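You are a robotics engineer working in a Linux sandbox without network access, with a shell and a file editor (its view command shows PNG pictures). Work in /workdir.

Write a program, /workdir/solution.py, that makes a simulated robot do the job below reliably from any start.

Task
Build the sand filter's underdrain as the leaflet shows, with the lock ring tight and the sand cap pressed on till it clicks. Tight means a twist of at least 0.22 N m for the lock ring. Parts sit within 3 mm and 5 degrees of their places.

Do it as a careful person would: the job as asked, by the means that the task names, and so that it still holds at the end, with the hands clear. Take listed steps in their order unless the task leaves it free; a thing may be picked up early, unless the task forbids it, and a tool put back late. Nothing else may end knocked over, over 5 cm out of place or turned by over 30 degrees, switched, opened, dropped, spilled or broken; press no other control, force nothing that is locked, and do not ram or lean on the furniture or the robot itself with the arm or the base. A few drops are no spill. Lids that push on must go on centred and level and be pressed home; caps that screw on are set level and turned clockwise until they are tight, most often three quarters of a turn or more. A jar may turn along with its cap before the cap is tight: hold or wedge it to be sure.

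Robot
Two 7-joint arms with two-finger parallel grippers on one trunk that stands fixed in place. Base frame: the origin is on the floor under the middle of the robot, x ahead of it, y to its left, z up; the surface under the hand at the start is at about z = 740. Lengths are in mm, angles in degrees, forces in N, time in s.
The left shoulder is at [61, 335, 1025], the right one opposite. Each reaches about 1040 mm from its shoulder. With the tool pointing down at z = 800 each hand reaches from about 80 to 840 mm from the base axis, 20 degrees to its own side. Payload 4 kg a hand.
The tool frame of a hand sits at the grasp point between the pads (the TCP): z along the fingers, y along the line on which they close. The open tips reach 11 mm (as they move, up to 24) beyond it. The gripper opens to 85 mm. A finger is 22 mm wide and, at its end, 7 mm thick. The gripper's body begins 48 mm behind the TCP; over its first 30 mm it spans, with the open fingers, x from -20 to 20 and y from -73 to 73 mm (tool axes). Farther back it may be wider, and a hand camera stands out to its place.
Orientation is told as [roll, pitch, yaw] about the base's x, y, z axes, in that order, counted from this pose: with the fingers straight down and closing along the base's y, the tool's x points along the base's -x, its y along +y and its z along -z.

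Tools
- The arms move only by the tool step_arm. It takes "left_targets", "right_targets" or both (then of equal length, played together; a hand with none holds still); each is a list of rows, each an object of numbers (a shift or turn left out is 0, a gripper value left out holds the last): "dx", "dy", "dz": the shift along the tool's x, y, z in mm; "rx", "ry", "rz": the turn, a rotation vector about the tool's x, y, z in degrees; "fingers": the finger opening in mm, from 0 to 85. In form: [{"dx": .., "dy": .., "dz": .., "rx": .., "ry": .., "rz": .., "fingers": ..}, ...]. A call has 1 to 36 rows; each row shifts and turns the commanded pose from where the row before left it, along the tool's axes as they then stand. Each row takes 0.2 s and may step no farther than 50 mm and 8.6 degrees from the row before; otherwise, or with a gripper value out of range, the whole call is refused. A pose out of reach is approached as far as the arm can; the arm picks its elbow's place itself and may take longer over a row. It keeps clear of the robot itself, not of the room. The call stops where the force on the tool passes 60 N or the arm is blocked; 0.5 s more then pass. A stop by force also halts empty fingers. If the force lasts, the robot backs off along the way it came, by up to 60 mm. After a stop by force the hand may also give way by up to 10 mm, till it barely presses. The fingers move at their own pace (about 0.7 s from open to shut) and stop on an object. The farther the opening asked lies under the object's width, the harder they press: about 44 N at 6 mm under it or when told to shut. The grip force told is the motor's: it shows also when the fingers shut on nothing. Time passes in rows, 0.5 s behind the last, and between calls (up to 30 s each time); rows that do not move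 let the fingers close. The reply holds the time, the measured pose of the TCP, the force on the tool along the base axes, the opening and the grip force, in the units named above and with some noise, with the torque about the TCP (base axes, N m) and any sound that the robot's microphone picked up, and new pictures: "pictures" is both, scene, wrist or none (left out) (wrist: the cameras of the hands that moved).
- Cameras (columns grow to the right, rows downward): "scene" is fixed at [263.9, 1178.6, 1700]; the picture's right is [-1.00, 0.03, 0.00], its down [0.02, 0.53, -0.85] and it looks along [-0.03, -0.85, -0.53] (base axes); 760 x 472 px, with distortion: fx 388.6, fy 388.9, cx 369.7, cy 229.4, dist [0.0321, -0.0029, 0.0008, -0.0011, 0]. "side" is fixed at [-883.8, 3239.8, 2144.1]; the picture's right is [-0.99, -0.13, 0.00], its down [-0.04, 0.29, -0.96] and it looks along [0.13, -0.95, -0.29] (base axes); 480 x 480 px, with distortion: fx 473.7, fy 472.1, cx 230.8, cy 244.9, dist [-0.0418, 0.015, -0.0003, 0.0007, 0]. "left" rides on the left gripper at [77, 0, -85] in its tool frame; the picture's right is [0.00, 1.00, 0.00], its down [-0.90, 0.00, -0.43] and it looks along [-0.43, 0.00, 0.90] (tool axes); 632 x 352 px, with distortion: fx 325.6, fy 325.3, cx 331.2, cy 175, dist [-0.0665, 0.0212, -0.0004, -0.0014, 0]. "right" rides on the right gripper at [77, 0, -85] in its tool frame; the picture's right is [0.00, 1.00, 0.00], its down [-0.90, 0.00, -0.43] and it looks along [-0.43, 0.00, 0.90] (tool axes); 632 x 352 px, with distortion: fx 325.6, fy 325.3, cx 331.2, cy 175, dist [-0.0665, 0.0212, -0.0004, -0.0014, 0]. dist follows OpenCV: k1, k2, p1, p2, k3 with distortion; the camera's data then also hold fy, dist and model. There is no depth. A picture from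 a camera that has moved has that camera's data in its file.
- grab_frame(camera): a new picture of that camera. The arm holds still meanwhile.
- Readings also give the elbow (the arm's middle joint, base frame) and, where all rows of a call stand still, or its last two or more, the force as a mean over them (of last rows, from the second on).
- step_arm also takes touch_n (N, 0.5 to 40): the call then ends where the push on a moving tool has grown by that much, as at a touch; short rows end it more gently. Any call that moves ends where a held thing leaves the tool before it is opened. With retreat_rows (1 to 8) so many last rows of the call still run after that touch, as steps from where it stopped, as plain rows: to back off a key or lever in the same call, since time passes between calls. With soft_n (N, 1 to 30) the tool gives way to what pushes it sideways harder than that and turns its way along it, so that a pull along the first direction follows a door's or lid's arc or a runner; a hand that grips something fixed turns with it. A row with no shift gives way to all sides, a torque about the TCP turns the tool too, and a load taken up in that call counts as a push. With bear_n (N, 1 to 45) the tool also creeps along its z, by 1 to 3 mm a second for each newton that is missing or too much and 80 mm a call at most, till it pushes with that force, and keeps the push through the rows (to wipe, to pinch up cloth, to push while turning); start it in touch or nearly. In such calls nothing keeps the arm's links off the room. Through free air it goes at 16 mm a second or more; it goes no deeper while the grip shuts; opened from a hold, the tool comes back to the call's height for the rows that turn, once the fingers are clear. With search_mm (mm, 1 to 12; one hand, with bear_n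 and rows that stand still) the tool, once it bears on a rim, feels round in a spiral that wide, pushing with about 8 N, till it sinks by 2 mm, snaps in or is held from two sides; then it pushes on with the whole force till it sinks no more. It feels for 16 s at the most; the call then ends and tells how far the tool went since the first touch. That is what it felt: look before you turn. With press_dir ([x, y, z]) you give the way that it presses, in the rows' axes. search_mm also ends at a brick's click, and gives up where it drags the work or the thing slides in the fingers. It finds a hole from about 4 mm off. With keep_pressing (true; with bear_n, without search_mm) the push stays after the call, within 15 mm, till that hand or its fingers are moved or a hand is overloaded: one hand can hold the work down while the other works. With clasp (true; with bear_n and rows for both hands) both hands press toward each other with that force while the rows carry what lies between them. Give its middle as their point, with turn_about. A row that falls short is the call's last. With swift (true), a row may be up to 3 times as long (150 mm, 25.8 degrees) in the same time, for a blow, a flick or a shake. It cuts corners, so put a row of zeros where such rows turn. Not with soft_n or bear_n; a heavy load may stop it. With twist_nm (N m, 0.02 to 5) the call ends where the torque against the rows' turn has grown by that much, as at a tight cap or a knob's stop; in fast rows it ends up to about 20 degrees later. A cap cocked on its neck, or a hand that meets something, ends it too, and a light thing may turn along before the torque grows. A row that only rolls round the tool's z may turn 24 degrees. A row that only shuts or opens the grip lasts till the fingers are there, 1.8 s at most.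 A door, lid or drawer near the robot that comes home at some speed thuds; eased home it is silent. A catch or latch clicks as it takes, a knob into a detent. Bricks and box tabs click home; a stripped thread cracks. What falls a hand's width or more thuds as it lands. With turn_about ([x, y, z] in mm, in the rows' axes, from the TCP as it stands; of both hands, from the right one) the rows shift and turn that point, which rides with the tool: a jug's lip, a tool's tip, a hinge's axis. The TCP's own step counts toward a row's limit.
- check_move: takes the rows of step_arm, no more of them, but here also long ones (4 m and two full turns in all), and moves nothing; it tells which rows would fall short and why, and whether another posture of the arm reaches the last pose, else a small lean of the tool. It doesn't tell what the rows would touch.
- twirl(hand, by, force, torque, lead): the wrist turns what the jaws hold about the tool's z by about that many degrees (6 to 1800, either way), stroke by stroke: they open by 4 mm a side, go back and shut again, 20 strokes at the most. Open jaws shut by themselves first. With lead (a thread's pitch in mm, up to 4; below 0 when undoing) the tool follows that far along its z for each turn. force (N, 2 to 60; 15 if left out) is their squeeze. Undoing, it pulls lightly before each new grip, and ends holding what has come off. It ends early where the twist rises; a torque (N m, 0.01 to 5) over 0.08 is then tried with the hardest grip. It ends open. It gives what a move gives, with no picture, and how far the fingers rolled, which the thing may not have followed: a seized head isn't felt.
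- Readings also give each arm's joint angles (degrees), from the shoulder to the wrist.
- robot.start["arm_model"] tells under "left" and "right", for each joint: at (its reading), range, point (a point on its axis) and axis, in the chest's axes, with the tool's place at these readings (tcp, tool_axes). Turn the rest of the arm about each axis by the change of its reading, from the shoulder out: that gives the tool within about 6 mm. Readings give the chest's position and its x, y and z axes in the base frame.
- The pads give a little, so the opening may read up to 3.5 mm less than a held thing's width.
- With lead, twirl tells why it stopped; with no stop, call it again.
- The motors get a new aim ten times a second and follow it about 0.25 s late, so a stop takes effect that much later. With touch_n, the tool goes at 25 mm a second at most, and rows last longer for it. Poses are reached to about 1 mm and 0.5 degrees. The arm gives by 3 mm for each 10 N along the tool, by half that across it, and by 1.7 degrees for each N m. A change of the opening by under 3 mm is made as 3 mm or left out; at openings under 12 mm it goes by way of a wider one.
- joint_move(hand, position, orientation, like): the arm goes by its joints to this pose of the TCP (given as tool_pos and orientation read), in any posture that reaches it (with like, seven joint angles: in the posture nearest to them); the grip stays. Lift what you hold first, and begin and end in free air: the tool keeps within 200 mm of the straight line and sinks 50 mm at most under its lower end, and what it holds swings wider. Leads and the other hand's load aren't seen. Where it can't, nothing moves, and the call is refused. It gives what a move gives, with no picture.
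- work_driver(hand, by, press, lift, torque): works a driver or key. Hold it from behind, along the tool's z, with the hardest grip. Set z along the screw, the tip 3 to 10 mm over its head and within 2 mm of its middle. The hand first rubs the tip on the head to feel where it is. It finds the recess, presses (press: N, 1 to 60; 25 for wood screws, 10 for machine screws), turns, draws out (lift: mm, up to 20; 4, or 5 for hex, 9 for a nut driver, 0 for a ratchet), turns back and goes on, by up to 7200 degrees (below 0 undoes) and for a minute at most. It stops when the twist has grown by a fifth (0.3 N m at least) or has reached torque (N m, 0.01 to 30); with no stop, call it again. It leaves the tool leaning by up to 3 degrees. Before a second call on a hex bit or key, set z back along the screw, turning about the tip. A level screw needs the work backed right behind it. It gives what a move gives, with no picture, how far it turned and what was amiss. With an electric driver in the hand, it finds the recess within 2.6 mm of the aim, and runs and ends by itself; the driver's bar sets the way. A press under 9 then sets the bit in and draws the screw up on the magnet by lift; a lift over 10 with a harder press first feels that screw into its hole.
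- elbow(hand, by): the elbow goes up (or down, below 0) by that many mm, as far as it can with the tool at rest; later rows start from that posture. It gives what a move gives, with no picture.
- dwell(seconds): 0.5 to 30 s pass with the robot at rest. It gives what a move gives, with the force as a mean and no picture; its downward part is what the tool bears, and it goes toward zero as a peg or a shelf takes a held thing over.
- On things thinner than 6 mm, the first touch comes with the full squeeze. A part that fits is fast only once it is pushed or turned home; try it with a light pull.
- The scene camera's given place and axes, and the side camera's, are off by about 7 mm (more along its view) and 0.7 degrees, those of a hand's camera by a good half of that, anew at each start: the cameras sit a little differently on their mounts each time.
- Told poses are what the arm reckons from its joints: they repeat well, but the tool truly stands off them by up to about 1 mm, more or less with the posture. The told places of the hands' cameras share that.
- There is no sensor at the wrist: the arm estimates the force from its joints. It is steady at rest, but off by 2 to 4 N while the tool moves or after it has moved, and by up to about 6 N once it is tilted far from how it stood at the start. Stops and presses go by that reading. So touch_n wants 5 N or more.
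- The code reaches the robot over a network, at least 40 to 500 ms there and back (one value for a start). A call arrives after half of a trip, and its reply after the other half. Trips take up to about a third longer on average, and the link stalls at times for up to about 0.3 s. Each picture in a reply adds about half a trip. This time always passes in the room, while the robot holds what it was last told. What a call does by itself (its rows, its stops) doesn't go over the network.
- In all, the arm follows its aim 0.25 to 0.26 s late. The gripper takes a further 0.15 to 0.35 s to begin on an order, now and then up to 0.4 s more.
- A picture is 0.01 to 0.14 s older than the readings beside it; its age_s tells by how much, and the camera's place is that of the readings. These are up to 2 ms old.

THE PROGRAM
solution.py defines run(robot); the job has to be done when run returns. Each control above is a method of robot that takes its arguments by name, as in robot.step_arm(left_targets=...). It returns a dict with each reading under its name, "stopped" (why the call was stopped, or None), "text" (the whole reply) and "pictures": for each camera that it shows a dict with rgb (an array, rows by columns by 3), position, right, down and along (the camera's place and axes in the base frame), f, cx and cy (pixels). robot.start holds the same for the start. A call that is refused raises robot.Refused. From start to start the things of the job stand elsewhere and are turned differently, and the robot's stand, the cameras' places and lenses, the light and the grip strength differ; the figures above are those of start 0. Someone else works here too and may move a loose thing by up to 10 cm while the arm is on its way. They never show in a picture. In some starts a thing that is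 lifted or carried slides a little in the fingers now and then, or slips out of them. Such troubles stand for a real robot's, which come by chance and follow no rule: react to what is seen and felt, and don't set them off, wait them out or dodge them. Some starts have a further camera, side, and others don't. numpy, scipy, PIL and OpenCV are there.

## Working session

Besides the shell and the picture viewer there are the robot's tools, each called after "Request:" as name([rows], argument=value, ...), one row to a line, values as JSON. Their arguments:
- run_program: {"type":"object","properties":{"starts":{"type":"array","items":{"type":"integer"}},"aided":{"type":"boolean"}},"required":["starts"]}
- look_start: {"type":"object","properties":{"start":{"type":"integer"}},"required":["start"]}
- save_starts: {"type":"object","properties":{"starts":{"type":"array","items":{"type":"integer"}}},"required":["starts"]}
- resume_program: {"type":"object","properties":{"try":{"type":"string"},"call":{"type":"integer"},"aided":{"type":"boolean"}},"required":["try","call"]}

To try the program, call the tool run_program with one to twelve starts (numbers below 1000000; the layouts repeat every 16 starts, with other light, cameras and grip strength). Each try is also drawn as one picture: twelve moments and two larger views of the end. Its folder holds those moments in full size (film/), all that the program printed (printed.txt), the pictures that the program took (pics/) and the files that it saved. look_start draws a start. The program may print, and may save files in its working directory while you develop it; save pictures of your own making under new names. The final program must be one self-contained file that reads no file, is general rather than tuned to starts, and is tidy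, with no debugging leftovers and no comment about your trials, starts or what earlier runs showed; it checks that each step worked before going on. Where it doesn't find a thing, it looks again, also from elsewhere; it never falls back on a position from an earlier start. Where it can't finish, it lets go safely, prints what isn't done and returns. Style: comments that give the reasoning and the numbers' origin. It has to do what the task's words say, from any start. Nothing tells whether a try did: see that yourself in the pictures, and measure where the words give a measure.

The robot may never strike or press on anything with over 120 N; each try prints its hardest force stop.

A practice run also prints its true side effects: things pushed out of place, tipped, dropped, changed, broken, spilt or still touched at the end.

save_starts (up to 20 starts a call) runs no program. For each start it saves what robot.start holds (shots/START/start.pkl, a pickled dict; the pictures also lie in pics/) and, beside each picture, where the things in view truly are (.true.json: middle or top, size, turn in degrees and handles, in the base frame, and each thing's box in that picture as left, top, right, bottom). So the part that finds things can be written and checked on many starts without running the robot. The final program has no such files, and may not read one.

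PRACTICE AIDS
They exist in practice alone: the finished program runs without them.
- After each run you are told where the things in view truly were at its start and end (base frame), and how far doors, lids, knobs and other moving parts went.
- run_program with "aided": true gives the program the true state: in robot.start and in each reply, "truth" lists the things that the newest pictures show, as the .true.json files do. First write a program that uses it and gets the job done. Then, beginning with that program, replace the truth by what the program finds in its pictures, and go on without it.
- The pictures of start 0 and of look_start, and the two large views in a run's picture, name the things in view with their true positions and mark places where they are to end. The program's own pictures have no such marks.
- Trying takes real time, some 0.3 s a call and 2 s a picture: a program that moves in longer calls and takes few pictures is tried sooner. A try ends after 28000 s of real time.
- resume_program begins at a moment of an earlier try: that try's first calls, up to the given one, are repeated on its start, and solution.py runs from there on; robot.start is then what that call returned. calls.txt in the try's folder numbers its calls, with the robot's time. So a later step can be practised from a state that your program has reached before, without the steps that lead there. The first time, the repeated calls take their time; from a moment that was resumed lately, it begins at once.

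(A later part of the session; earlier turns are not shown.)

```bash
cd /workdir && cat src/40_vision.py
```

```text
# ---------------------------------------------------------------------------
# Seeing. Only the hand cameras are used: the fixed ones may stand metres away.
# ---------------------------------------------------------------------------

# The hand camera's given place and axes (right, down, along) in the tool frame.
GIVEN_MOUNT = pose((77, 0, -85), turn(Y * -25.5) @ turn(Z * 90))


def tip_reach(opening):
    """How far the finger tips stand beyond the TCP: they swing on links 57 long (11 open, 24 shut)."""
    return np.sqrt(57.1 ** 2 - (opening / 2 - 4.9) ** 2) - 32.5


def finger_blocks(opening):
    """Corners of the convex blocks of both fingers that show in the hand's picture."""
    tip, y = tip_reach(opening), opening / 2
    blocks = [[(11, y, tip), (11, y + 7, tip), (11, y, tip - 38), (11, y + 7, tip - 38)],
              [(8, y + 7, tip - 6), (8, y + 13, tip - 6), (8, y + 7, tip - 38), (8, y + 15, tip - 38)],
              [(17, y + 1, tip - 37), (17, y + 14, tip - 37), (12, y + 34, tip - 45), (12, y + 45, -55), (20, y / 2, -55)]]
    return [np.array([(front * x, side * y, z) for x, y, z in block for front in (-1, 1)])
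            for block in blocks for side in (-1, 1)]


def colour_classes(rgb):
    """Each pixel's colour class, and the table's brightness.

    Light and colour cast differ, so colours are taken as log ratios to the teal table's.
    Each limit lies about midway between the two classes that it parts."""
    log = np.log(cv2.GaussianBlur(rgb, (0, 0), 0.9) + 6)
    red, blue, bright = log[..., 0] - log[..., 1], log[..., 2] - log[..., 1], log[..., 1]
    table = (red < -0.17) & (red > -0.55) & (np.abs(blue) < 0.14) & (bright > 4.1)
    base = (-0.36, -0.02, 4.75)
    if table.sum() > 3000:
        base = np.median(red[table]), np.median(blue[table]), np.percentile(bright[table], 60)
    red, blue, bright = red - base[0], blue - base[1], bright - base[2]
    classes = np.select(
        [(red < -0.3) & (bright > 0.15), blue > 0.25, (blue < -0.13) & (red < 0.03), (blue < -0.35) & (blue < -1.15 * red),
         (red > 0.55) & (blue < -0.4 * red), red > 0.6, (bright < -0.62) & (red > 0.12), bright < -1.05,
         (red > 0.18) & (blue > 0.022), red > 0.18],
        [HIDDEN, BLUE, GREEN, YELLOW, ORANGE, RED, BLACK, BLACK, GREY, WHITE], TEAL)      # the first is pool water
    return classes.astype(np.uint8), float(np.exp(base[2]))


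class Picture:
    """A hand camera's picture with the pose of the tool that carried it."""

    def __init__(self, data, tool, opening, mount):
        self.data, self.tool = data, tool
        self.lens = np.array([[data["f"], 0, data["cx"]], [0, data.get("fy", data["f"]), data["cy"]], [0, 0, 1]])
        self.dist = np.array(data.get("dist", np.zeros(5)), float)
        rgb = np.asarray(data["rgb"], np.float32)
        self.classes, brightness = colour_classes(rgb)
        self.rgb = cv2.GaussianBlur(rgb, (0, 0), 0.6) * (120 / brightness)
        self.height, self.width = self.classes.shape
        self.mount_at(mount)
        fingers = np.zeros_like(self.classes)
        for block in finger_blocks(opening):
            cv2.fillConvexPoly(fingers, cv2.convexHull(self.project(carry(tool, block)).astype(np.int32)), 1)
        # 4 mm of mounting error shifts the fingers by 11 px until the mount has been measured.
        margin = 27 if mount is GIVEN_MOUNT else 7
        self.classes[cv2.dilate(fingers, np.ones((margin, margin))) > 0] = HIDDEN

    def mount_at(self, mount):
        self.camera = self.tool @ mount
        self.eye = self.camera[:3, 3]

    def project(self, points):
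        local = (points - self.eye) @ self.camera[:3, :3]
        # The lens formula holds inside the picture only, so what lies far outside is pinned there.
        x, y = np.clip(local[..., :2] / np.maximum(local[..., 2:], 1.0), -2, 2).T
        k1, k2, p1, p2, k3 = self.dist
        rr = x * x + y * y
        gain = 1 + rr * (k1 + rr * (k2 + rr * k3))
        bent = np.array([x * gain + 2 * p1 * x * y + p2 * (rr + 2 * x * x),
                         y * gain + p1 * (rr + 2 * y * y) + 2 * p2 * x * y]).T
        return bent * np.diag(self.lens)[:2] + self.lens[:2, 2]

    def on_plane(self, pixels, point, normal=Z):
        """Where the rays through these pixels meet a plane."""
        flat = cv2.undistortPoints(np.array(pixels, float).reshape(-1, 1, 2), self.lens, self.dist)[:, 0]
        rays = np.column_stack([flat, np.ones(len(flat))]) @ self.camera[:3, :3].T
        return self.eye + rays * (np.dot(point - self.eye, normal) / (rays @ normal))[:, None]

    def class_at(self, pixels):
        u, v = np.round(pixels).astype(int).T
        inside = (u >= 2) & (v >= 2) & (u < self.width - 2) & (v < self.height - 2)
        return np.where(inside, self.classes[v * inside, u * inside], HIDDEN)

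    def scale(self, point):
        """Pixels per mm at this point, or at each of these."""
        return self.lens[0, 0] / np.maximum((point - self.eye) @ self.camera[:3, 2], 30.0)

    def stencil(self, kind, at):
        """The thing's silhouette as a small mask, and that mask's upper left corner."""
        pixels = self.project(carry(at, kind.mesh.points))
        corner = np.floor(pixels.min(0)).astype(int)
        mask = np.zeros((np.ceil(pixels.max(0)).astype(int) - corner + 1)[::-1], np.uint8)
        faces = kind.mesh.faces[kind.mesh.facing(carry(inverse(at), self.eye))]
        for face in ((pixels - corner) * 16).astype(np.int32)[faces]:
            cv2.fillConvexPoly(mask, face, 1, shift=4)
        return mask, corner

    def silhouette(self, kind, at):
        mask, corner = self.stencil(kind, at)
        return cut(mask, -corner, (self.height, self.width)) > 0

    def may_show(self, thing):
        return bool((self.class_at(self.project(thing.cloud[::5])) != HIDDEN).any())

    def edges(self, kind, at, reach, others=()):
        """Look for the thing's edges within reach pixels of where the pose puts them.

        For each edge point in view: the point, the pixels that it crosses its edge by per mm of shift, how far off
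        the picture's edge lies, that edge's weight, how much edge the point stands for, and whether it is a contour."""
        eye = carry(inverse(at), self.eye)
        spacing = max(1.5, 3 / self.scale(carry(at, kind.middle)))
        points, along, contour = kind.mesh.outline(eye, spacing)
        use = ~kind.mesh.hides(eye, points)
        total = max(np.sum(contour & use), 1)
        points, along = carry(at, points), along @ at[:3, :3].T
        pixels = self.project(points)
        across = (self.project(points + 0.05 * along) - pixels) @ [[0, 1], [-1, 0]]
        length = np.maximum(np.linalg.norm(across, axis=1), 1e-9)
        across /= length[:, None]
        use &= self.class_at(pixels) != HIDDEN
        for other in others:
            near = use & (distance_to_line(other.middle, self.eye, points) < other.kind.size)
            if near.any():
                back = inverse(other.pose)
                use[near] = ~other.kind.mesh.hides(carry(back, self.eye), carry(back, points[near]), 1.5)
        points, pixels, across, contour = points[use], pixels[use], across[use], contour[use]
        if not use.any():
            return Edges(points, points, *np.zeros((3, 0)), contour, 0.0)
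        steps = np.arange(-reach - 1, reach + 1.1, 0.5)
        colours = 0
        for aside in (-1, 0, 1):                # three lines side by side, against the grain
            line = (pixels + aside * across @ [[0, 1], [-1, 0]])[:, None] + steps[:, None] * across[:, None]
            colours += cv2.remap(self.rgb, line.astype(np.float32), None, cv2.INTER_LINEAR,
                                 borderMode=cv2.BORDER_REPLICATE) / 3
        slope = np.linalg.norm(colours[:, 2:] - colours[:, :-2], axis=2)
        before, here, after, steps = slope[:, :-2], slope[:, 1:-1], slope[:, 2:], steps[2:-2]
        merit = np.minimum(here, 18) * np.exp(-(steps / reach) ** 2) * ((here > before) & (here >= after))
        best = np.arange(len(merit)), merit.argmax(1)
        bend = np.minimum(before[best] - 2 * here[best] + after[best], -1e-6)
        offset = steps[best[1]] + np.clip(0.25 * (before[best] - after[best]) / bend, -0.25, 0.25)
        # Grain alone makes slopes of up to 3 grey levels a pixel; a clear edge makes 10 or more.
        weight = np.clip((here[best] - 3) / 7, 0, 1) * (merit[best] > 0)
        gain = np.column_stack([np.sum((self.project(points + 0.05 * e) - pixels) * across, 1) / 0.05 for e in (X, Y, Z)])
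        span = 0.5 + 0.5 * length[use] / 0.05 / self.scale(carry(at, kind.middle))
        return Edges(points, gain, offset, weight, span, contour, contour.sum() / total)


Edges = namedtuple("Edges", "points gain offset weight span contour share")
# support: the part of the contour in view that lies on an edge; share: the part that is in view.
Fit = namedtuple("Fit", "pose support share")


def cut(image, corner, shape, fill=0):
    """A window of an image that may reach over its border."""
    shift = np.array([[1, 0, -corner[0]], [0, 1, -corner[1]]], float)
    return cv2.warpAffine(image, shift, (int(shape[1]), int(shape[0])), flags=cv2.INTER_NEAREST, borderValue=fill)


def distance_to_line(point, start, ends):
    rays = ends - start
    along = np.clip(rays @ (point - start) / np.sum(rays * rays, 1), 0, 1)
    return np.linalg.norm(start + along[:, None] * rays - point, axis=1)


def motion_gain(edges, frame):
    """Pixels of edge shift for each mm along and each degree about the axes of a frame."""
    gain, arm = edges.gain @ frame[:3, :3], carry(inverse(frame), edges.points)
    return np.hstack([gain, np.radians(np.cross(arm, gain))])


def moved(p, frame, motion):
    return frame @ pose(motion[:3], turn(motion[3:])) @ inverse(frame) @ p


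def robust(edges, reach):
    """Weights that let stray edges count little."""
    return edges.weight * edges.span * np.where(edges.contour, 1.0, 0.5) / (1 + (edges.offset / (0.3 * reach)) ** 2)


# How far a fit may move a thing, as shifts and turns; 0 holds it.
ON_TABLE = (20, 20, 0, 0, 0, 20)
FREE = (10, 10, 10, 10, 10, 10)
PROPPED = (6, 6, 1.5, 5, 5, 5)                  # one picture tells little of the height
WIDE = (5, 4, 3, 2, 1.5, 1.5)                   # pixels searched in each round of a fit from a rough start


def refine(pictures, kind, at, freedom=ON_TABLE, axes=np.eye(3), others=(), reaches=(4, 3, 2, 1.5, 1.5)):
    """Move a thing until its edges lie on the pictures' edges."""
    freedom, total = np.array(freedom, float), np.zeros(6)
    if not kind.period:                         # a round thing's turn about its axis doesn't show
        freedom[3:] *= np.abs(at[:3, 2] @ axes) < 0.97
    for reach in reaches:
        frame = pose(carry(at, kind.middle), axes)
        found = [picture.edges(kind, at, reach, others) for picture in pictures]
        gain = np.vstack([motion_gain(e, frame) for e in found]) * freedom
        offset = np.concatenate([e.offset for e in found])
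        # Neighbouring edge points err together, so each counts as a fifth of a measurement.
        weight = np.concatenate([robust(e, reach) for e in found]) * 0.2
        step = np.linalg.solve(gain.T @ (gain * weight[:, None]) + np.eye(6), gain.T @ (weight * offset) - total)
        total += step
        at = moved(at, frame, step * freedom)
    return judge(pictures, kind, at, others)


def judge(pictures, kind, at, others=()):
    """How well the pictures bear out this pose. An edge counts within 1 px or 0.5 mm."""
    hits, count, share = 0.0, 0, 0.0
    for picture in pictures:
        e = picture.edges(kind, at, max(1.0, 0.5 * picture.scale(carry(at, kind.middle))) + 1, others)
        near = np.abs(e.offset) < np.maximum(1.0, 0.5 * picture.scale(e.points))
        hits += np.sum(np.minimum(2 * e.weight, 1) * e.span * e.contour * near)
        count += np.sum(e.span * e.contour)
        share = max(share, e.share)
    return Fit(at, hits / max(count, 1), share)


def evidence(picture, kind, taken=None):
    """What each pixel says for a thing covering it: its colour is for it, bare table against it."""
    votes = np.full(10, -0.3, np.float32)
    votes[TEAL], votes[HIDDEN] = -1, 0
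    if kind.colour in (WHITE, GREY):
        votes[[WHITE, GREY, BLACK]] = 0.3, 0.3, 0       # these two hues lie close, and slots look black
    votes[kind.colour] = 1
    votes = votes[picture.classes]
    if kind is BASKET:                                  # the table shows between its slats
        votes = cv2.morphologyEx(votes, cv2.MORPH_CLOSE, np.ones((11, 11)))
    if taken is not None:
        votes[taken] = np.minimum(votes[taken], -0.1).clip(-0.3)
    return votes


def slide(picture, kind, at, votes, window, normal=Z):
    """Shift a pose by up to window mm, square to normal, to where its silhouette gets the most votes."""
    middle = carry(at, kind.middle)
    mask, corner = picture.stencil(kind, at)
    pad = int(min(window * picture.scale(middle), 150)) + 1
    sums = cv2.matchTemplate(cut(votes, corner - pad, np.add(mask.shape, 2 * pad)), mask.astype(np.float32), cv2.TM_CCORR)
    v, u = np.indices(sums.shape) - pad
    best = np.argmax(sums - 0.02 * np.hypot(u, v))      # ties go to the smaller shift
    pixel = picture.project(middle[None]) + [u.flat[best], v.flat[best]]
    return sums.flat[best], shifted(at, picture.on_plane(pixel, middle, normal)[0] - middle)


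def coverage(picture, kind, at, votes):
    """The votes under a silhouette: their sum, and their mean over what is in view."""
    under = picture.silhouette(kind, at) & (picture.classes != HIDDEN)
    total = float(votes[under].sum())
    return total, total / max(under.sum(), 1)


def explain(picture, kinds, blob, taken, table, others=()):
    """The kind and resting pose that best account for a patch of colour: (merit, kind, fit) or None."""
    v, u = np.nonzero(blob)
    inner = np.argmin((u - u.mean()) ** 2 + (v - v.mean()) ** 2)
    pixel = (u.mean(), v.mean()) if len(kinds) == 1 else (u[inner], v[inner])
    trials = []
    for kind in kinds:
        votes = evidence(picture, kind, taken)
        for tilt in kind.tilts:
            lift = carry(kind.resting(np.zeros(3), tilt, 0), kind.middle)[2]
            place = picture.on_plane(pixel, Z * (table + lift))[0] - Z * lift
            if np.dot(place - picture.eye, picture.camera[:3, 2]) < 60 + lift:
                continue
            if tilt % 180:
                yaws = range(0, 360, 12 if kind.size > 45 else 30)
            else:
                yaws = range(0, max(kind.period, 1), 9)
            tried = [slide(picture, kind, kind.resting(place, tilt, yaw), votes, kind.size) for yaw in yaws]
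            tried.sort(key=lambda t: -t[0])
            # The silhouette's shape changes with its place, so the best ones are slid once more.
            trials += [(*slide(picture, kind, at, votes, 8), kind, tilt, votes) for _, at in tried[:3]]
    trials.sort(key=lambda t: -t[0])
    best = None
    for total, at, kind, tilt, votes in trials[:7]:
        if total < max(0.6 * trials[0][0], 30):
            break
        fit = refine([picture], kind, at, others=others)
        total, mean = coverage(picture, kind, fit.pose, votes)
        merit = total * fit.support * (1.0 if tilt == kind.tilts[0] else 0.85)
        if mean > 0.35 and fit.support > 0.55 and fit.share > 0.3 and (best is None or merit > best[0]):
            best = merit, kind, fit
    return best


def blobs(picture, colours, taken, table):
    """Unexplained patches of these colours, largest first. Plank joints and fringes are too thin to count."""
    mask = (np.isin(picture.classes, colours) & ~taken).astype(np.uint8)
    count, labels, stats, centres = cv2.connectedComponentsWithStats(cv2.morphologyEx(mask, cv2.MORPH_OPEN, np.ones((3, 3))))
    for i in np.argsort(-stats[1:, cv2.CC_STAT_AREA]) + 1:
        place = picture.on_plane(centres[i], Z * table)[0]
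        if stats[i, cv2.CC_STAT_AREA] > max(40, 150 * picture.scale(place) ** 2):      # 150 mm2: a quarter of the cap
            yield labels == i


def grow(mask, pixels):
    return cv2.dilate(mask.astype(np.uint8), np.ones((2 * pixels + 1, 2 * pixels + 1))) > 0


def detect(picture, kinds, taken, table, others=()):
    """Things of these kinds that rest on the table outside the taken pixels: a list of (kind, fit)."""
    found, taken, others = [], taken.copy(), list(others)
    for colours in ((RED,), (ORANGE,), (YELLOW,), (GREEN,), (BLUE,), (BLACK,), (WHITE, GREY)):
        matching = [kind for kind in kinds if kind.colour in colours]
        failed = np.zeros_like(taken)
        for _ in range(14 if matching else 0):
            blob = next(blobs(picture, colours, taken | failed, table), None)
            if blob is None:
                break
            best = explain(picture, matching, blob, taken, table, others)
            outline = None if best is None else grow(picture.silhouette(best[1], best[2].pose), 2)
            if best is None or not (outline & blob).any():
                failed |= blob
            if best is not None:
                found.append(best[1:])
                others.append(Thing(best[1], best[2].pose))
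                taken |= outline
    return found


def hues(kind):
    return (WHITE, GREY) if kind.colour in (WHITE, GREY) else (kind.colour,)


def sightings(pictures, kind, takens, table):
    """Points where patches of the kind's colour in these pictures lie on one another's rays, likeliest first."""
    masks = [cv2.GaussianBlur((np.isin(p.classes, hues(kind)) & ~taken).astype(np.float32), (0, 0), 9)
             for p, taken in zip(pictures, takens)]
    found = []
    for picture, taken in zip(pictures, takens):
        for blob in islice(blobs(picture, hues(kind), taken, table), 3):
            pixel = np.mean(np.nonzero(blob), 1)[::-1]
            ray = np.vstack([picture.on_plane(pixel, Z * (table + height)) for height in range(5, 230, 5)])
            votes = sum(cv2.remap(mask, p.project(ray)[None].astype(np.float32), None, cv2.INTER_LINEAR)[0]
                        for p, mask in zip(pictures, masks))
            found.append((votes.max(), ray[votes.argmax()]))
    return [point for _, point in sorted(found, key=lambda f: -f[0])]


def look_alikes(pictures, kind, fit, others):
    """Fits that this one may be mistaken for: end over end, or slid along where its edges have caught on slots."""
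    changes = product((180, 0), (0, -4, 4, -8, 8)) if fit.support < 0.85 else [(180, 0)]
    starts = (fit.pose @ pose(kind.middle + Z * along, turn(X * over)) @ pose(-kind.middle) for over, along in changes)
    fits = [refine(pictures, kind, start, FREE, others=others, reaches=WIDE) for start in starts]
    return [f for f in fits if Thing(kind, f.pose).tilt < max(kind.tilts) + 45]


def fit_anyhow(pictures, kind, point, takens, others):
    """Fits of a thing near a point, with its axis any way, in pictures from different sides."""
    votes = [evidence(picture, kind, taken) for picture, taken in zip(pictures, takens)]
    step, trials = 12 if kind.size > 45 else 20, []
    for tilt in np.linspace(0, max(kind.tilts), max(kind.tilts) // step + 1):
        for yaw in np.linspace(0, 360, int(360 / step * np.sin(np.radians(tilt))) + 1, endpoint=False):
            axes = turn(Z * yaw) @ turn(Y * tilt)
            at = pose(point - axes @ kind.middle, axes)
            totals, slid = zip(*(slide(p, kind, at, v, kind.size) for p, v in zip(pictures, votes)))
            # Each picture puts the middle on a ray; it is taken to lie where the rays come nearest.
            middles = [carry(s, kind.middle) for s in slid]
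            across = [np.eye(3) - np.outer(r, r) for r in (unit(m - p.eye) for m, p in zip(middles, pictures))]
            shift = np.linalg.solve(sum(across) + 0.01 * np.eye(3), sum(a @ (m - point) for a, m in zip(across, middles)))
            trials.append((sum(totals), shifted(at, shift)))
    poses = [at for _, at in sorted(trials, key=lambda t: -t[0])[:40]]
    poses.sort(key=lambda at: -sum(coverage(p, kind, at, v)[0] for p, v in zip(pictures, votes)))
    fits = [refine(pictures, kind, at, FREE, others=others, reaches=WIDE) for at in poses[:8]]
    for _ in range(2):
        fits += look_alikes(pictures, kind, max(fits, key=lambda f: f.support), others)
    return [f for f in fits if f.share > 0.35 and np.mean([coverage(p, kind, f.pose, v)[1] for p, v in zip(pictures, votes)]) > 0.1]


def off_table(picture):
    """Pixels beyond the table top, which is convex: floor and pool are no parts."""
    teal = cv2.morphologyEx((picture.classes == TEAL).astype(np.uint8), cv2.MORPH_OPEN, np.ones((7, 7)))
    top = np.zeros_like(teal)
    if teal.any():
        cv2.fillConvexPoly(top, cv2.convexHull(cv2.findNonZero(teal)), 1)
    return top == 0
```

```bash
cd /workdir && cat src/50_arm.py src/60_world.py
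```

```text
# ---------------------------------------------------------------------------
# The arms.
# ---------------------------------------------------------------------------

# From the arm model: upper arm 421 and forearm 314 long, the wrist 310 behind the TCP.
UPPER_ARM, FOREARM, HAND = 421.0, 314.0, 310.0
# Shoulder-to-wrist distances that keep the elbow about 5 degrees off its stop and 25 off straight.
NEAREST, FARTHEST = 262.0, 718.0
TABLE = 740.0                                   # as the task gives it


class Setback(Exception):
    """A step didn't work; it may work when tried again."""


def hand_boxes(opening):
    """Boxes (low and high corner, tool frame) round pads, links, body, wrist, camera, plug and wrist housing."""
    tip, y = tip_reach(opening), opening / 2
    links = min(y + 40, 74)
    return np.array([
        [(-11, y, tip - 38), (11, y + 13, tip)], [(-11, -y - 13, tip - 38), (11, -y, tip)],
        [(-20, -links, -95), (20, links, tip - 38)], [(-40, -40, -150), (40, 40, -80)],
        [(-48, -48, -HAND - 50), (48, 48, -150)], [(35, -17, -115), (97, 17, -78)],
        [(-60, -22, -120), (-35, 22, -80)], [(35, -48, -172), (84, 48, -128)]], float)


def box_cloud(boxes, spacing=20):
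    """Points throughout these boxes, their corners among them."""
    grids = [np.meshgrid(*(np.linspace(a, b, int((b - a) / spacing) + 2) for a, b in box.T)) for box in boxes]
    return np.vstack([np.stack(grid, -1).reshape(-1, 3) for grid in grids])


def gap_to_boxes(boxes, points):
    if not len(points):
        return np.inf
    outside = np.maximum(np.maximum(boxes[:, None, 0] - points, points - boxes[:, None, 1]), 0)
    return float(np.sqrt(np.min(np.sum(outside * outside, 2))))


def lowest(boxes, p):
    """The height of the lowest corner of boxes that are given in the frame p."""
    return p[2, 3] + (boxes * p[2, :3]).min(1).sum(1).min()


def tool_axes(yaw, pitch=0.0, roll=0.0):
    """Tool pointing down, then leaning about its x (roll) and about its closing line (pitch)."""
    return turn(Z * yaw) @ turn(X * roll) @ turn(Y * pitch) @ DOWN


def lean_and_yaw(rotation):
    """An orientation as a yaw and the turn vector that then leans the tool from straight down."""
    lean = swing(-Z, rotation[:, 2])
    return turn_vector(lean), heading(-(lean.T @ rotation)[:, 0])


def backed(p, distance):
    return shifted(p, -distance * p[:3, 2])


def straight(start, end, step=45.0):
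    """Poses along a straight line, within a row's limits."""
    change = inverse(start) @ end
    n = int(max(norm(change[:3, 3]) / step, norm(turn_vector(change[:3, :3])) / 8.4)) + 1
    return [blend(start, end, (i + 1) / n) for i in range(n)]


class Arm:
    """One arm with its gripper and camera."""

    def __init__(self, robot, side):
        self.robot, self.side = robot, side
        self.sign = 1 if side == "left" else -1
        self.shoulder = np.add(robot.start["chest position"], robot.start["arm_model"][side]["point"][1])
        self.mount, self.table = GIVEN_MOUNT, TABLE      # both are measured with this arm's camera
        self.held, self.grip = None, None       # the thing in the fingers, and its pose in the tool frame
        self.pinched = 0.0                      # the opening at which they stopped on it
        self.bias = np.eye(4)                   # how far off that thing's pose a fit from so near lands
        self.sounds = []                        # what the microphone picked up in this arm's calls
        self.read(robot.start)
        self.aim = self.tool                    # rows count from the commanded pose, not the measured one

    def read(self, reply):
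        self.reply = reply
        self.sounds += re.findall(r"heard[^\n]*", reply.get("text", ""))
        self.tool = pose(reply[self.side + "_tool_pos"], from_rpy(*reply[self.side + "_orientation"]))
        self.opening = reply[self.side + "_opening"]
        self.squeeze = reply[self.side + "_finger_force"]
        self.force = np.array(reply[self.side + "_force"])
        self.joints = reply[self.side + "_joint angles"]
        self.elbow = np.array(reply[self.side + "_elbow"])
        if self.held is not None:
            self.held.pose = self.tool @ self.grip

    def call(self, control, **arguments):
        """A control that moves this arm in its own way."""
        self.read(getattr(self.robot, control)(hand=self.side, **arguments))
        self.aim = self.tool
        return self.reply

    def follow(self, poses, fingers=None, **options):
        """Move through the poses, one a row. Returns why the arm stopped early, or None."""
        for first in range(0, len(poses), 36):
            chunk, rows = [self.aim] + poses[first:first + 36], []
            for before, after in zip(chunk, chunk[1:]):
                step = inverse(before) @ after
                rows.append(dict(zip(("dx", "dy", "dz", "rx", "ry", "rz"),
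                                     map(float, (*step[:3, 3], *turn_vector(step[:3, :3]))))))
                if fingers is not None:
                    rows[-1]["fingers"] = float(np.clip(fingers, 0, 85))
            self.read(self.robot.step_arm(**{self.side + "_targets": rows}, **options))
            # The tool rests within about 0.5 mm of the commanded pose, so each reading corrects the reckoning.
            self.aim = blend(chunk[-1], self.tool, 0.6)
            if self.reply["stopped"] or "bear_n" in options or not self.is_at(chunk[-1], 3, 2):
                self.aim = self.tool
            if self.reply["stopped"]:
                return self.reply["stopped"]
        return None

    def is_at(self, p, distance, angle):
        return alike(p, self.tool, distance, angle)

    def go(self, target, step=45.0, **options):
        return self.follow(straight(self.aim, target, step), **options)

    def nudge(self, shift, **options):
        """Shift the commanded pose, so that a correction made before is kept."""
        return self.go(shifted(self.aim, shift), **options)

    def roll(self, angle, step=24.0, lead=0.0, **options):
        """Turn about the tool's z, clockwise as seen from behind, and follow a thread of this lead."""
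        turns = np.linspace(0, angle, int(abs(angle) / (step + 1e-6)) + 2)[1:]
        return self.follow([self.aim @ pose(Z * lead * a / 360, turn(Z * a)) for a in turns], **options)

    def room_to_roll(self, way):
        """How far the tool can roll this way (1 or -1) while the last joint stays 25 degrees off its end."""
        return 150 - way * self.sign * self.joints[6]

    def settle(self, target, tolerance=0.4):
        """The joints stick by about 0.5 mm but read finely, so what is left over is moved again."""
        for _ in range(4):
            stop = self.go(target)
            error = target[:3, 3] - self.tool[:3, 3]
            log('     settle', error) #D
            if stop or norm(error * (1, 1, 0.5)) < tolerance:
                return stop
        return None

    def set_fingers(self, opening):
        """A row that only works the grip lasts till the fingers are there."""
        return self.follow([self.aim], fingers=opening)

    def hold(self, thing, at):
        """Note that a thing is held at about this pose. The pads keep its axis square to their closing line."""
        kind, grip = thing.kind, inverse(self.tool) @ at
        axis, middle = unit(grip[:3, 2] * (1, 0, 1)), carry(grip, kind.middle)
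        if kind.period:
            axes = swing(grip[:3, 2], axis) @ grip[:3, :3]
        else:                                   # a round thing's y is taken along the tool's
            axes = np.column_stack([np.cross(Y, axis), Y, axis])
        middle[1] = kind.aside
        self.held, self.grip = thing, pose(middle - axes @ kind.middle, axes)
        thing.pose = self.tool @ self.grip

    def look(self):
        data = self.robot.grab_frame(camera=self.side)["pictures"][self.side]
        return Picture(data, self.tool, self.opening, self.mount)

    def rest(self):
        """One still row, so that the arm has settled for a picture."""
        self.follow([self.aim])

    def wrist(self, p):
        return p[:3, 3] - HAND * p[:3, 2] - self.shoulder

    def forearm(self, p):
        """The forearm's direction at this pose, with the elbow up."""
        wrist = self.wrist(p)
        span, ahead = np.clip(norm(wrist), 120, UPPER_ARM + FOREARM - 1), unit(wrist)
        along = (UPPER_ARM ** 2 - FOREARM ** 2 + span ** 2) / (2 * span)
        elbow = along * ahead + np.sqrt(UPPER_ARM ** 2 - along ** 2) * unit(Z - ahead * ahead[2])
        return unit(wrist - elbow)

    def reaches(self, p, spare=0.0):
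        """Within reach, with the wrist bent neither to its stop (117 degrees) nor straight."""
        return (NEAREST + spare <= norm(self.wrist(p)) <= FARTHEST - spare
                and 14 < angle_between(self.forearm(p), p[:3, 2]) < 108)

    def twist(self, p):
        """The last joint's angle at this pose, counted about the tool's z. It ends at 175 either way."""
        bend_axis = np.cross(self.forearm(p), p[:3, 2])
        return heading(-(bend_axis @ p[:3, :3])[[1, 0]])

    def within_reach(self, p):
        """The pose, shifted level toward or away from the shoulder as far as reach demands."""
        wrist = self.wrist(p)
        out = norm(wrist[:2])
        low, high = (np.sqrt(max(limit ** 2 - wrist[2] ** 2, 0)) for limit in (NEAREST + 5, FARTHEST - 5))
        return shifted(p, (np.clip(out, low, high) - out) * level(heading(wrist)))

    def sweep(self, start, end, other_way=False):
        """Poses from start (where the arm is now) to end, turning the way that the last joint has room for."""
        (lean_a, yaw_a), (lean_b, yaw_b) = lean_and_yaw(start[:3, :3]), lean_and_yaw(end[:3, :3])
        now, then = self.sign * self.joints[6], self.twist(end)
        if abs(then) > 168 and now * then < 0:          # the elbow can lend the last few degrees
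            then -= 360 * np.sign(then)
        unwind = now - then + wrap(heading(self.wrist(end)) - heading(self.wrist(start)))
        spin = unwind + wrap(yaw_b - yaw_a - unwind)
        if other_way:
            spin -= 360 * np.sign(spin)
        shift = end[:3, 3] - start[:3, 3]
        n = int(max(norm(shift) / 40, (abs(spin) + norm(lean_b - lean_a)) / 8.2)) + 1
        poses = [pose(start[:3, 3] + t * shift, turn(lean_a + t * (lean_b - lean_a)) @ tool_axes(yaw_a + t * spin))
                 for t in np.arange(1, n + 1) / n]
        between = [start] + [self.within_reach(p) for p in poses[:-1]] + [end]
        return [q for a, b in zip(between, between[1:]) for q in straight(a, b, 49)]

    def route(self, target, height, other_way=False):
        """Up to a height, across, and down to the target."""
        above = [self.within_reach(shifted(p, Z * (height - p[2, 3]))) if p[2, 3] < height - 1 else p
                 for p in (self.aim, target)]
        up = straight(self.aim, above[0]) if above[0] is not self.aim else []
        down = straight(above[1], target) if above[1] is not target else []
        return up + self.sweep(*above, other_way) + down

    def raise_elbow(self):
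        """The arm keeps whatever posture it drifts into, so the elbow is put back up now and then."""
        best = (self.wrist(self.tool) - FOREARM * self.forearm(self.tool) + self.shoulder)[2]
        if self.elbow[2] < best - 45:
            self.call("elbow", by=float(best - self.elbow[2]))


# ---------------------------------------------------------------------------
# What lies where.
# ---------------------------------------------------------------------------

class World:
    """The table and the things on it, kept up to date from every picture."""

    def __init__(self):
        self.table = TABLE
        self.border = None                      # outline of the table top, as far as seen
        self.things = []

    def all(self, kind):
        return [t for t in self.things if t.kind is kind]

    def one(self, kind):
        return next(iter(self.all(kind)), None)

    def missing(self):
        return [kind for kind in PARTS + (HOLDER,)
                if sum(not t.doubt for t in self.all(kind)) < (8 if kind is LATERAL else 1)]

    def room_on_table(self, point):
        return cv2.pointPolygonTest(self.border, (float(point[0]), float(point[1])), True)

    def map_table(self, pictures):
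        """The table top is the convex hull of all that shows its colour."""
        points = [] if self.border is None else [self.border]
        for picture in pictures:
            teal = cv2.morphologyEx((picture.classes == TEAL).astype(np.uint8), cv2.MORPH_OPEN, np.ones((15, 15)))
            if teal.any():
                corners = cv2.convexHull(cv2.findNonZero(teal))[:, 0]
                points.append(picture.on_plane(corners, Z * self.table)[:, :2].astype(np.float32))
        if not points:
            raise Setback("the table isn't in view")
        self.border = cv2.convexHull(np.vstack(points))[:, 0]

    def map_leaflet(self, pictures):
        """Search for the board as a white area with bare table before it and to both its sides."""
        best, spans = np.array([800.0, 0.0, 0.0]), ((280, 20), (360, 30), (30, 5))
        for margin in (24, 6):
            ups, sides = np.array([0.1, 0.2, 0.3, 0.45])[:, None] * (139, 0, 263), np.linspace(-185, 185, 12)[:, None] * Y
            inside = np.vstack([sides + margin * unit((139, 0, 263)), ups + Y * (210 - margin), ups - Y * (210 - margin)])
            outside = np.vstack([sides - X * margin, ups + Y * (210 + margin), ups - Y * (210 + margin)])
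            grid = np.stack(np.meshgrid(*[np.arange(-s, s + 0.1, d) for s, d in spans]), -1).reshape(-1, 3) + best
            score = np.zeros(len(grid))
            for yaw in np.unique(grid[:, 2]):
                rows = grid[:, 2] == yaw
                origins = np.column_stack([grid[rows, :2], np.full(rows.sum(), self.table)])[:, None]
                for picture in pictures:
                    a, b = (picture.class_at(picture.project((origins + points @ turn(Z * yaw).T).reshape(-1, 3)))
                            .reshape(rows.sum(), -1) for points in (inside, outside))
                    score[rows] += np.sum(((a == WHITE) & (b == TEAL)) - 1.0 * (a == TEAL), 1)
            best, spans = grid[score.argmax()], ((32, 4), (40, 5), (6, 1))
        self.things = [t for t in self.things if t.kind is not LEAFLET]
        if score.max() > 12:
            self.things.append(Thing(LEAFLET, pose((*best[:2], self.table), turn(Z * best[2]))))

    def others(self, thing):
        return [t for t in self.things if t is not thing and not t.doubt]

    def track(self, picture, thing, window=6.0):
        """Refit a thing near its last pose. Returns the fit and the mean vote under it."""
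        votes, others = evidence(picture, thing.kind), self.others(thing)
        freedom = ON_TABLE if thing.ready(self.table) else PROPPED
        fit = refine([picture], thing.kind, thing.pose, freedom, others=others, reaches=(3, 2, 1.5, 1.5))
        if fit.support < 0.85:
            start = slide(picture, thing.kind, thing.pose, votes, window)[1]
            fit = max(fit, refine([picture], thing.kind, start, freedom, others=others), key=lambda f: f.support)
        return fit, coverage(picture, thing.kind, fit.pose, votes)[1]

    def locate(self, thing, pictures):
        """Find a thing that may have fallen over, or onto others, in pictures from different sides."""
        kind, others = thing.kind, self.others(thing)
        fits = [refine(pictures, kind, thing.pose, FREE, others=others)]
        if fits[0].support > 0.6 and not thing.ready(self.table):
            fits += look_alikes(pictures, kind, fits[0], others)
        takens = [off_table(picture) for picture in pictures]
        for picture, taken in zip(pictures, takens):
            for other in others:
                if other.kind.colour in hues(kind) and picture.may_show(other):
                    taken |= grow(picture.silhouette(other.kind, other.pose), 8 if other.kind is LEAFLET else 2)
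        tried = []
        for point in sightings(pictures, kind, takens, self.table):
            if max(f.support for f in fits) > 0.85 or len(tried) == 3:
                break
            views = [n for n, p in enumerate(pictures) if p.class_at(p.project(point[None]))[0] != HIDDEN][:3]
            if len(views) > 1 and all(norm(point - other) > 25 for other in tried):
                tried.append(point)
                fits += fit_anyhow([pictures[n] for n in views], kind, point, [takens[n] for n in views], others)
        fits = [f for f in fits if f.support > 0.6 and f.share > 0.35 and carry(f.pose, kind.mesh.points)[:, 2].min() > self.table - 5]
        log('   locate', kind.name, tried, [round(f.support, 2) for f in fits]) #D
        if fits:
            thing.pose, thing.doubt = max(fits, key=lambda f: f.support).pose, 0.0
            if thing.ready(self.table, 6, 4):
                thing.settle(self.table)
                thing.pose = refine(pictures, kind, thing.pose, others=others).pose
            log('   located', thing.middle, 'tilt', thing.tilt, 'yaw', thing.yaw, 'low', thing.cloud[:, 2].min() - self.table) #D
        truth(kind.name) #D

    def observe(self, picture, skip=()):
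        """Bring the map in line with a picture. Returns the things that it bears out."""
        taken, confirmed = off_table(picture), []
        for thing in self.things:
            if thing.doubt or not picture.may_show(thing):
                continue
            if thing.kind is not LEAFLET and not thing.built_in and thing not in skip:
                fit, vote = self.track(picture, thing)
                if fit.support > 0.65 and fit.share > 0.3 and vote > 0.2:
                    confirmed.append(thing)
                    if fit.share > 0.55:
                        thing.pose = fit.pose
                elif fit.share > 0.3 and (vote < -0.2 or fit.share > 0.7 and fit.support < 0.55 and thing.kind is not PIPE):
                    thing.doubt = 100.0         # it is gone from there, by 10 cm at most if someone moved it
                    continue
            taken |= grow(picture.silhouette(thing.kind, thing.pose), 8 if thing.kind is LEAFLET else 3)
        unsure = [t for t in self.things if t not in confirmed and not t.built_in and t not in skip]
        kinds = [kind for kind in PARTS + (HOLDER,) if kind in self.missing() or any(t.kind is kind for t in unsure)]
        for kind, fit in detect(picture, kinds, taken, self.table, self.others(None)):
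            found = Thing(kind, fit.pose)
            if fit.support < 0.7 or fit.share < 0.55 or self.room_on_table(found.middle) < 0:
                continue
            # It is a thing that was missed at its place, else a new one, else one that has moved unseen.
            same = sorted((t for t in unsure if t.kind is kind), key=lambda t: (not t.doubt, norm(t.middle - found.middle)))
            near = [t for t in same if norm(t.middle - found.middle) < (25 if not t.doubt else 130)]
            if not near and len(self.all(kind)) < (8 if kind is LATERAL else 1):
                self.things.append(found)
            elif same:
                found = (near + same)[0]
                unsure.remove(found)
            else:
                continue
            # One picture isn't enough to tell how a fallen thing lies.
            found.pose = fit.pose
            found.doubt = 0.0 if found.ready(self.table) else 30.0
            confirmed.append(found)
        return confirmed

    def calibrate(self, arm, pictures):
        """Find the mount, and the table's height, at which the things keep their places in all these pictures."""
        things = [t for t in self.others(None) if t.kind in PARTS and t.kind is not PIPE]
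        motion, errors = np.zeros(6), [np.inf]
        for window in (14, 4):
            sightings = []
            for picture in pictures:
                for i, thing in enumerate(things):
                    if picture.may_show(thing):
                        fit, vote = self.track(picture, thing, window)
                        if fit.support > 0.7 and fit.share > 0.7 and vote > 0.3:
                            sightings.append((picture, i, picture.project(carry(fit.pose, [thing.kind.middle]))[0]))
            if len(sightings) < 12:
                return False
            middles = np.array([t.middle for t in things])

            def misfit(x):
                mount = moved(GIVEN_MOUNT, GIVEN_MOUNT, x[:6])
                places = middles + np.column_stack([x[7:].reshape(-1, 2), np.full(len(things), x[6])])
                for picture in pictures:
                    picture.mount_at(mount)
                pixels = np.concatenate([p.project(places[i:i + 1])[0] - pixel for p, i, pixel in sightings])
                # The task gives the mount's error as about 4 mm and 0.4 degrees; a sighting is good to 0.5 px.
                return np.concatenate([pixels / 0.5, x[:3] / 8, x[3:6] / 0.8, x[6:] / 30])

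            x = least_squares(misfit, np.concatenate([motion, np.zeros(1 + 2 * len(things))]), loss="soft_l1").x
            errors, motion = np.abs(misfit(x)[:2 * len(sightings)]) * 0.5, x[:6]
            for thing, shift in zip(things, x[7:].reshape(-1, 2)):
                thing.pose = shifted(thing.pose, (*shift, 0))
            self.set_table(self.table + x[6])
        arm.mount, arm.table = moved(GIVEN_MOUNT, GIVEN_MOUNT, motion), self.table
        return np.median(errors) < 0.8

    def set_table(self, height):
        for thing in self.things:
            thing.pose = shifted(thing.pose, Z * (height - self.table))
        self.table = height

    def obstacles(self, but=()):
        """Points on all things; one that has gone astray blocks the whole patch where it may be."""
        clouds = [np.zeros((0, 3))]
        for thing in self.things:
            if thing not in but:
                clouds.append(thing.cloud)
                if thing.doubt and thing.kind is PIPE:
                    clouds += [thing.cloud[::20] + r * level(a) for r in (50, 100) for a in range(0, 360, 20)]
        return np.vstack(clouds)


def clearance(arm, p, opening, points, limit=40.0):
    """The least distance from the hand at pose p, its forearm and what it holds, to these points."""
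    boxes = hand_boxes(opening)
    local = carry(inverse(p), points)
    local = local[(np.abs(local[:, :2]).max(1) < 100 + limit) & (local[:, 2] < boxes[0, 1, 2] + limit)]
    wrist, back = backed(p, HAND)[:3, 3], -arm.forearm(p)
    tall = points[points[:, 2] > wrist[2] - 50 - limit] - wrist
    forearm = np.linalg.norm(tall - np.clip(tall @ back, 0, FOREARM)[:, None] * back, axis=1) - 50       # it is 100 thick
    gap = min(gap_to_boxes(boxes, local), forearm.min(initial=limit))
    if arm.held is not None:
        gap = min(gap, thing_clearance(arm.held.kind, p @ arm.grip, points, limit))
    return gap


def headroom(arm, p, opening):
    """How far the hand behind the pads stays over the table."""
    return lowest(hand_boxes(opening)[2:], p) - arm.table


def thing_clearance(kind, at, points, limit=40.0):
    """The least distance from the cylinder round a thing to these points."""
    local = carry(inverse(at), points) - kind.middle
    out = np.maximum(np.hypot(local[:, 0], local[:, 1]) - kind.radius, 0)
    beyond = np.maximum(np.abs(local[:, 2]) - kind.length / 2, 0)
    return float(np.hypot(out, beyond).min(initial=limit))
```

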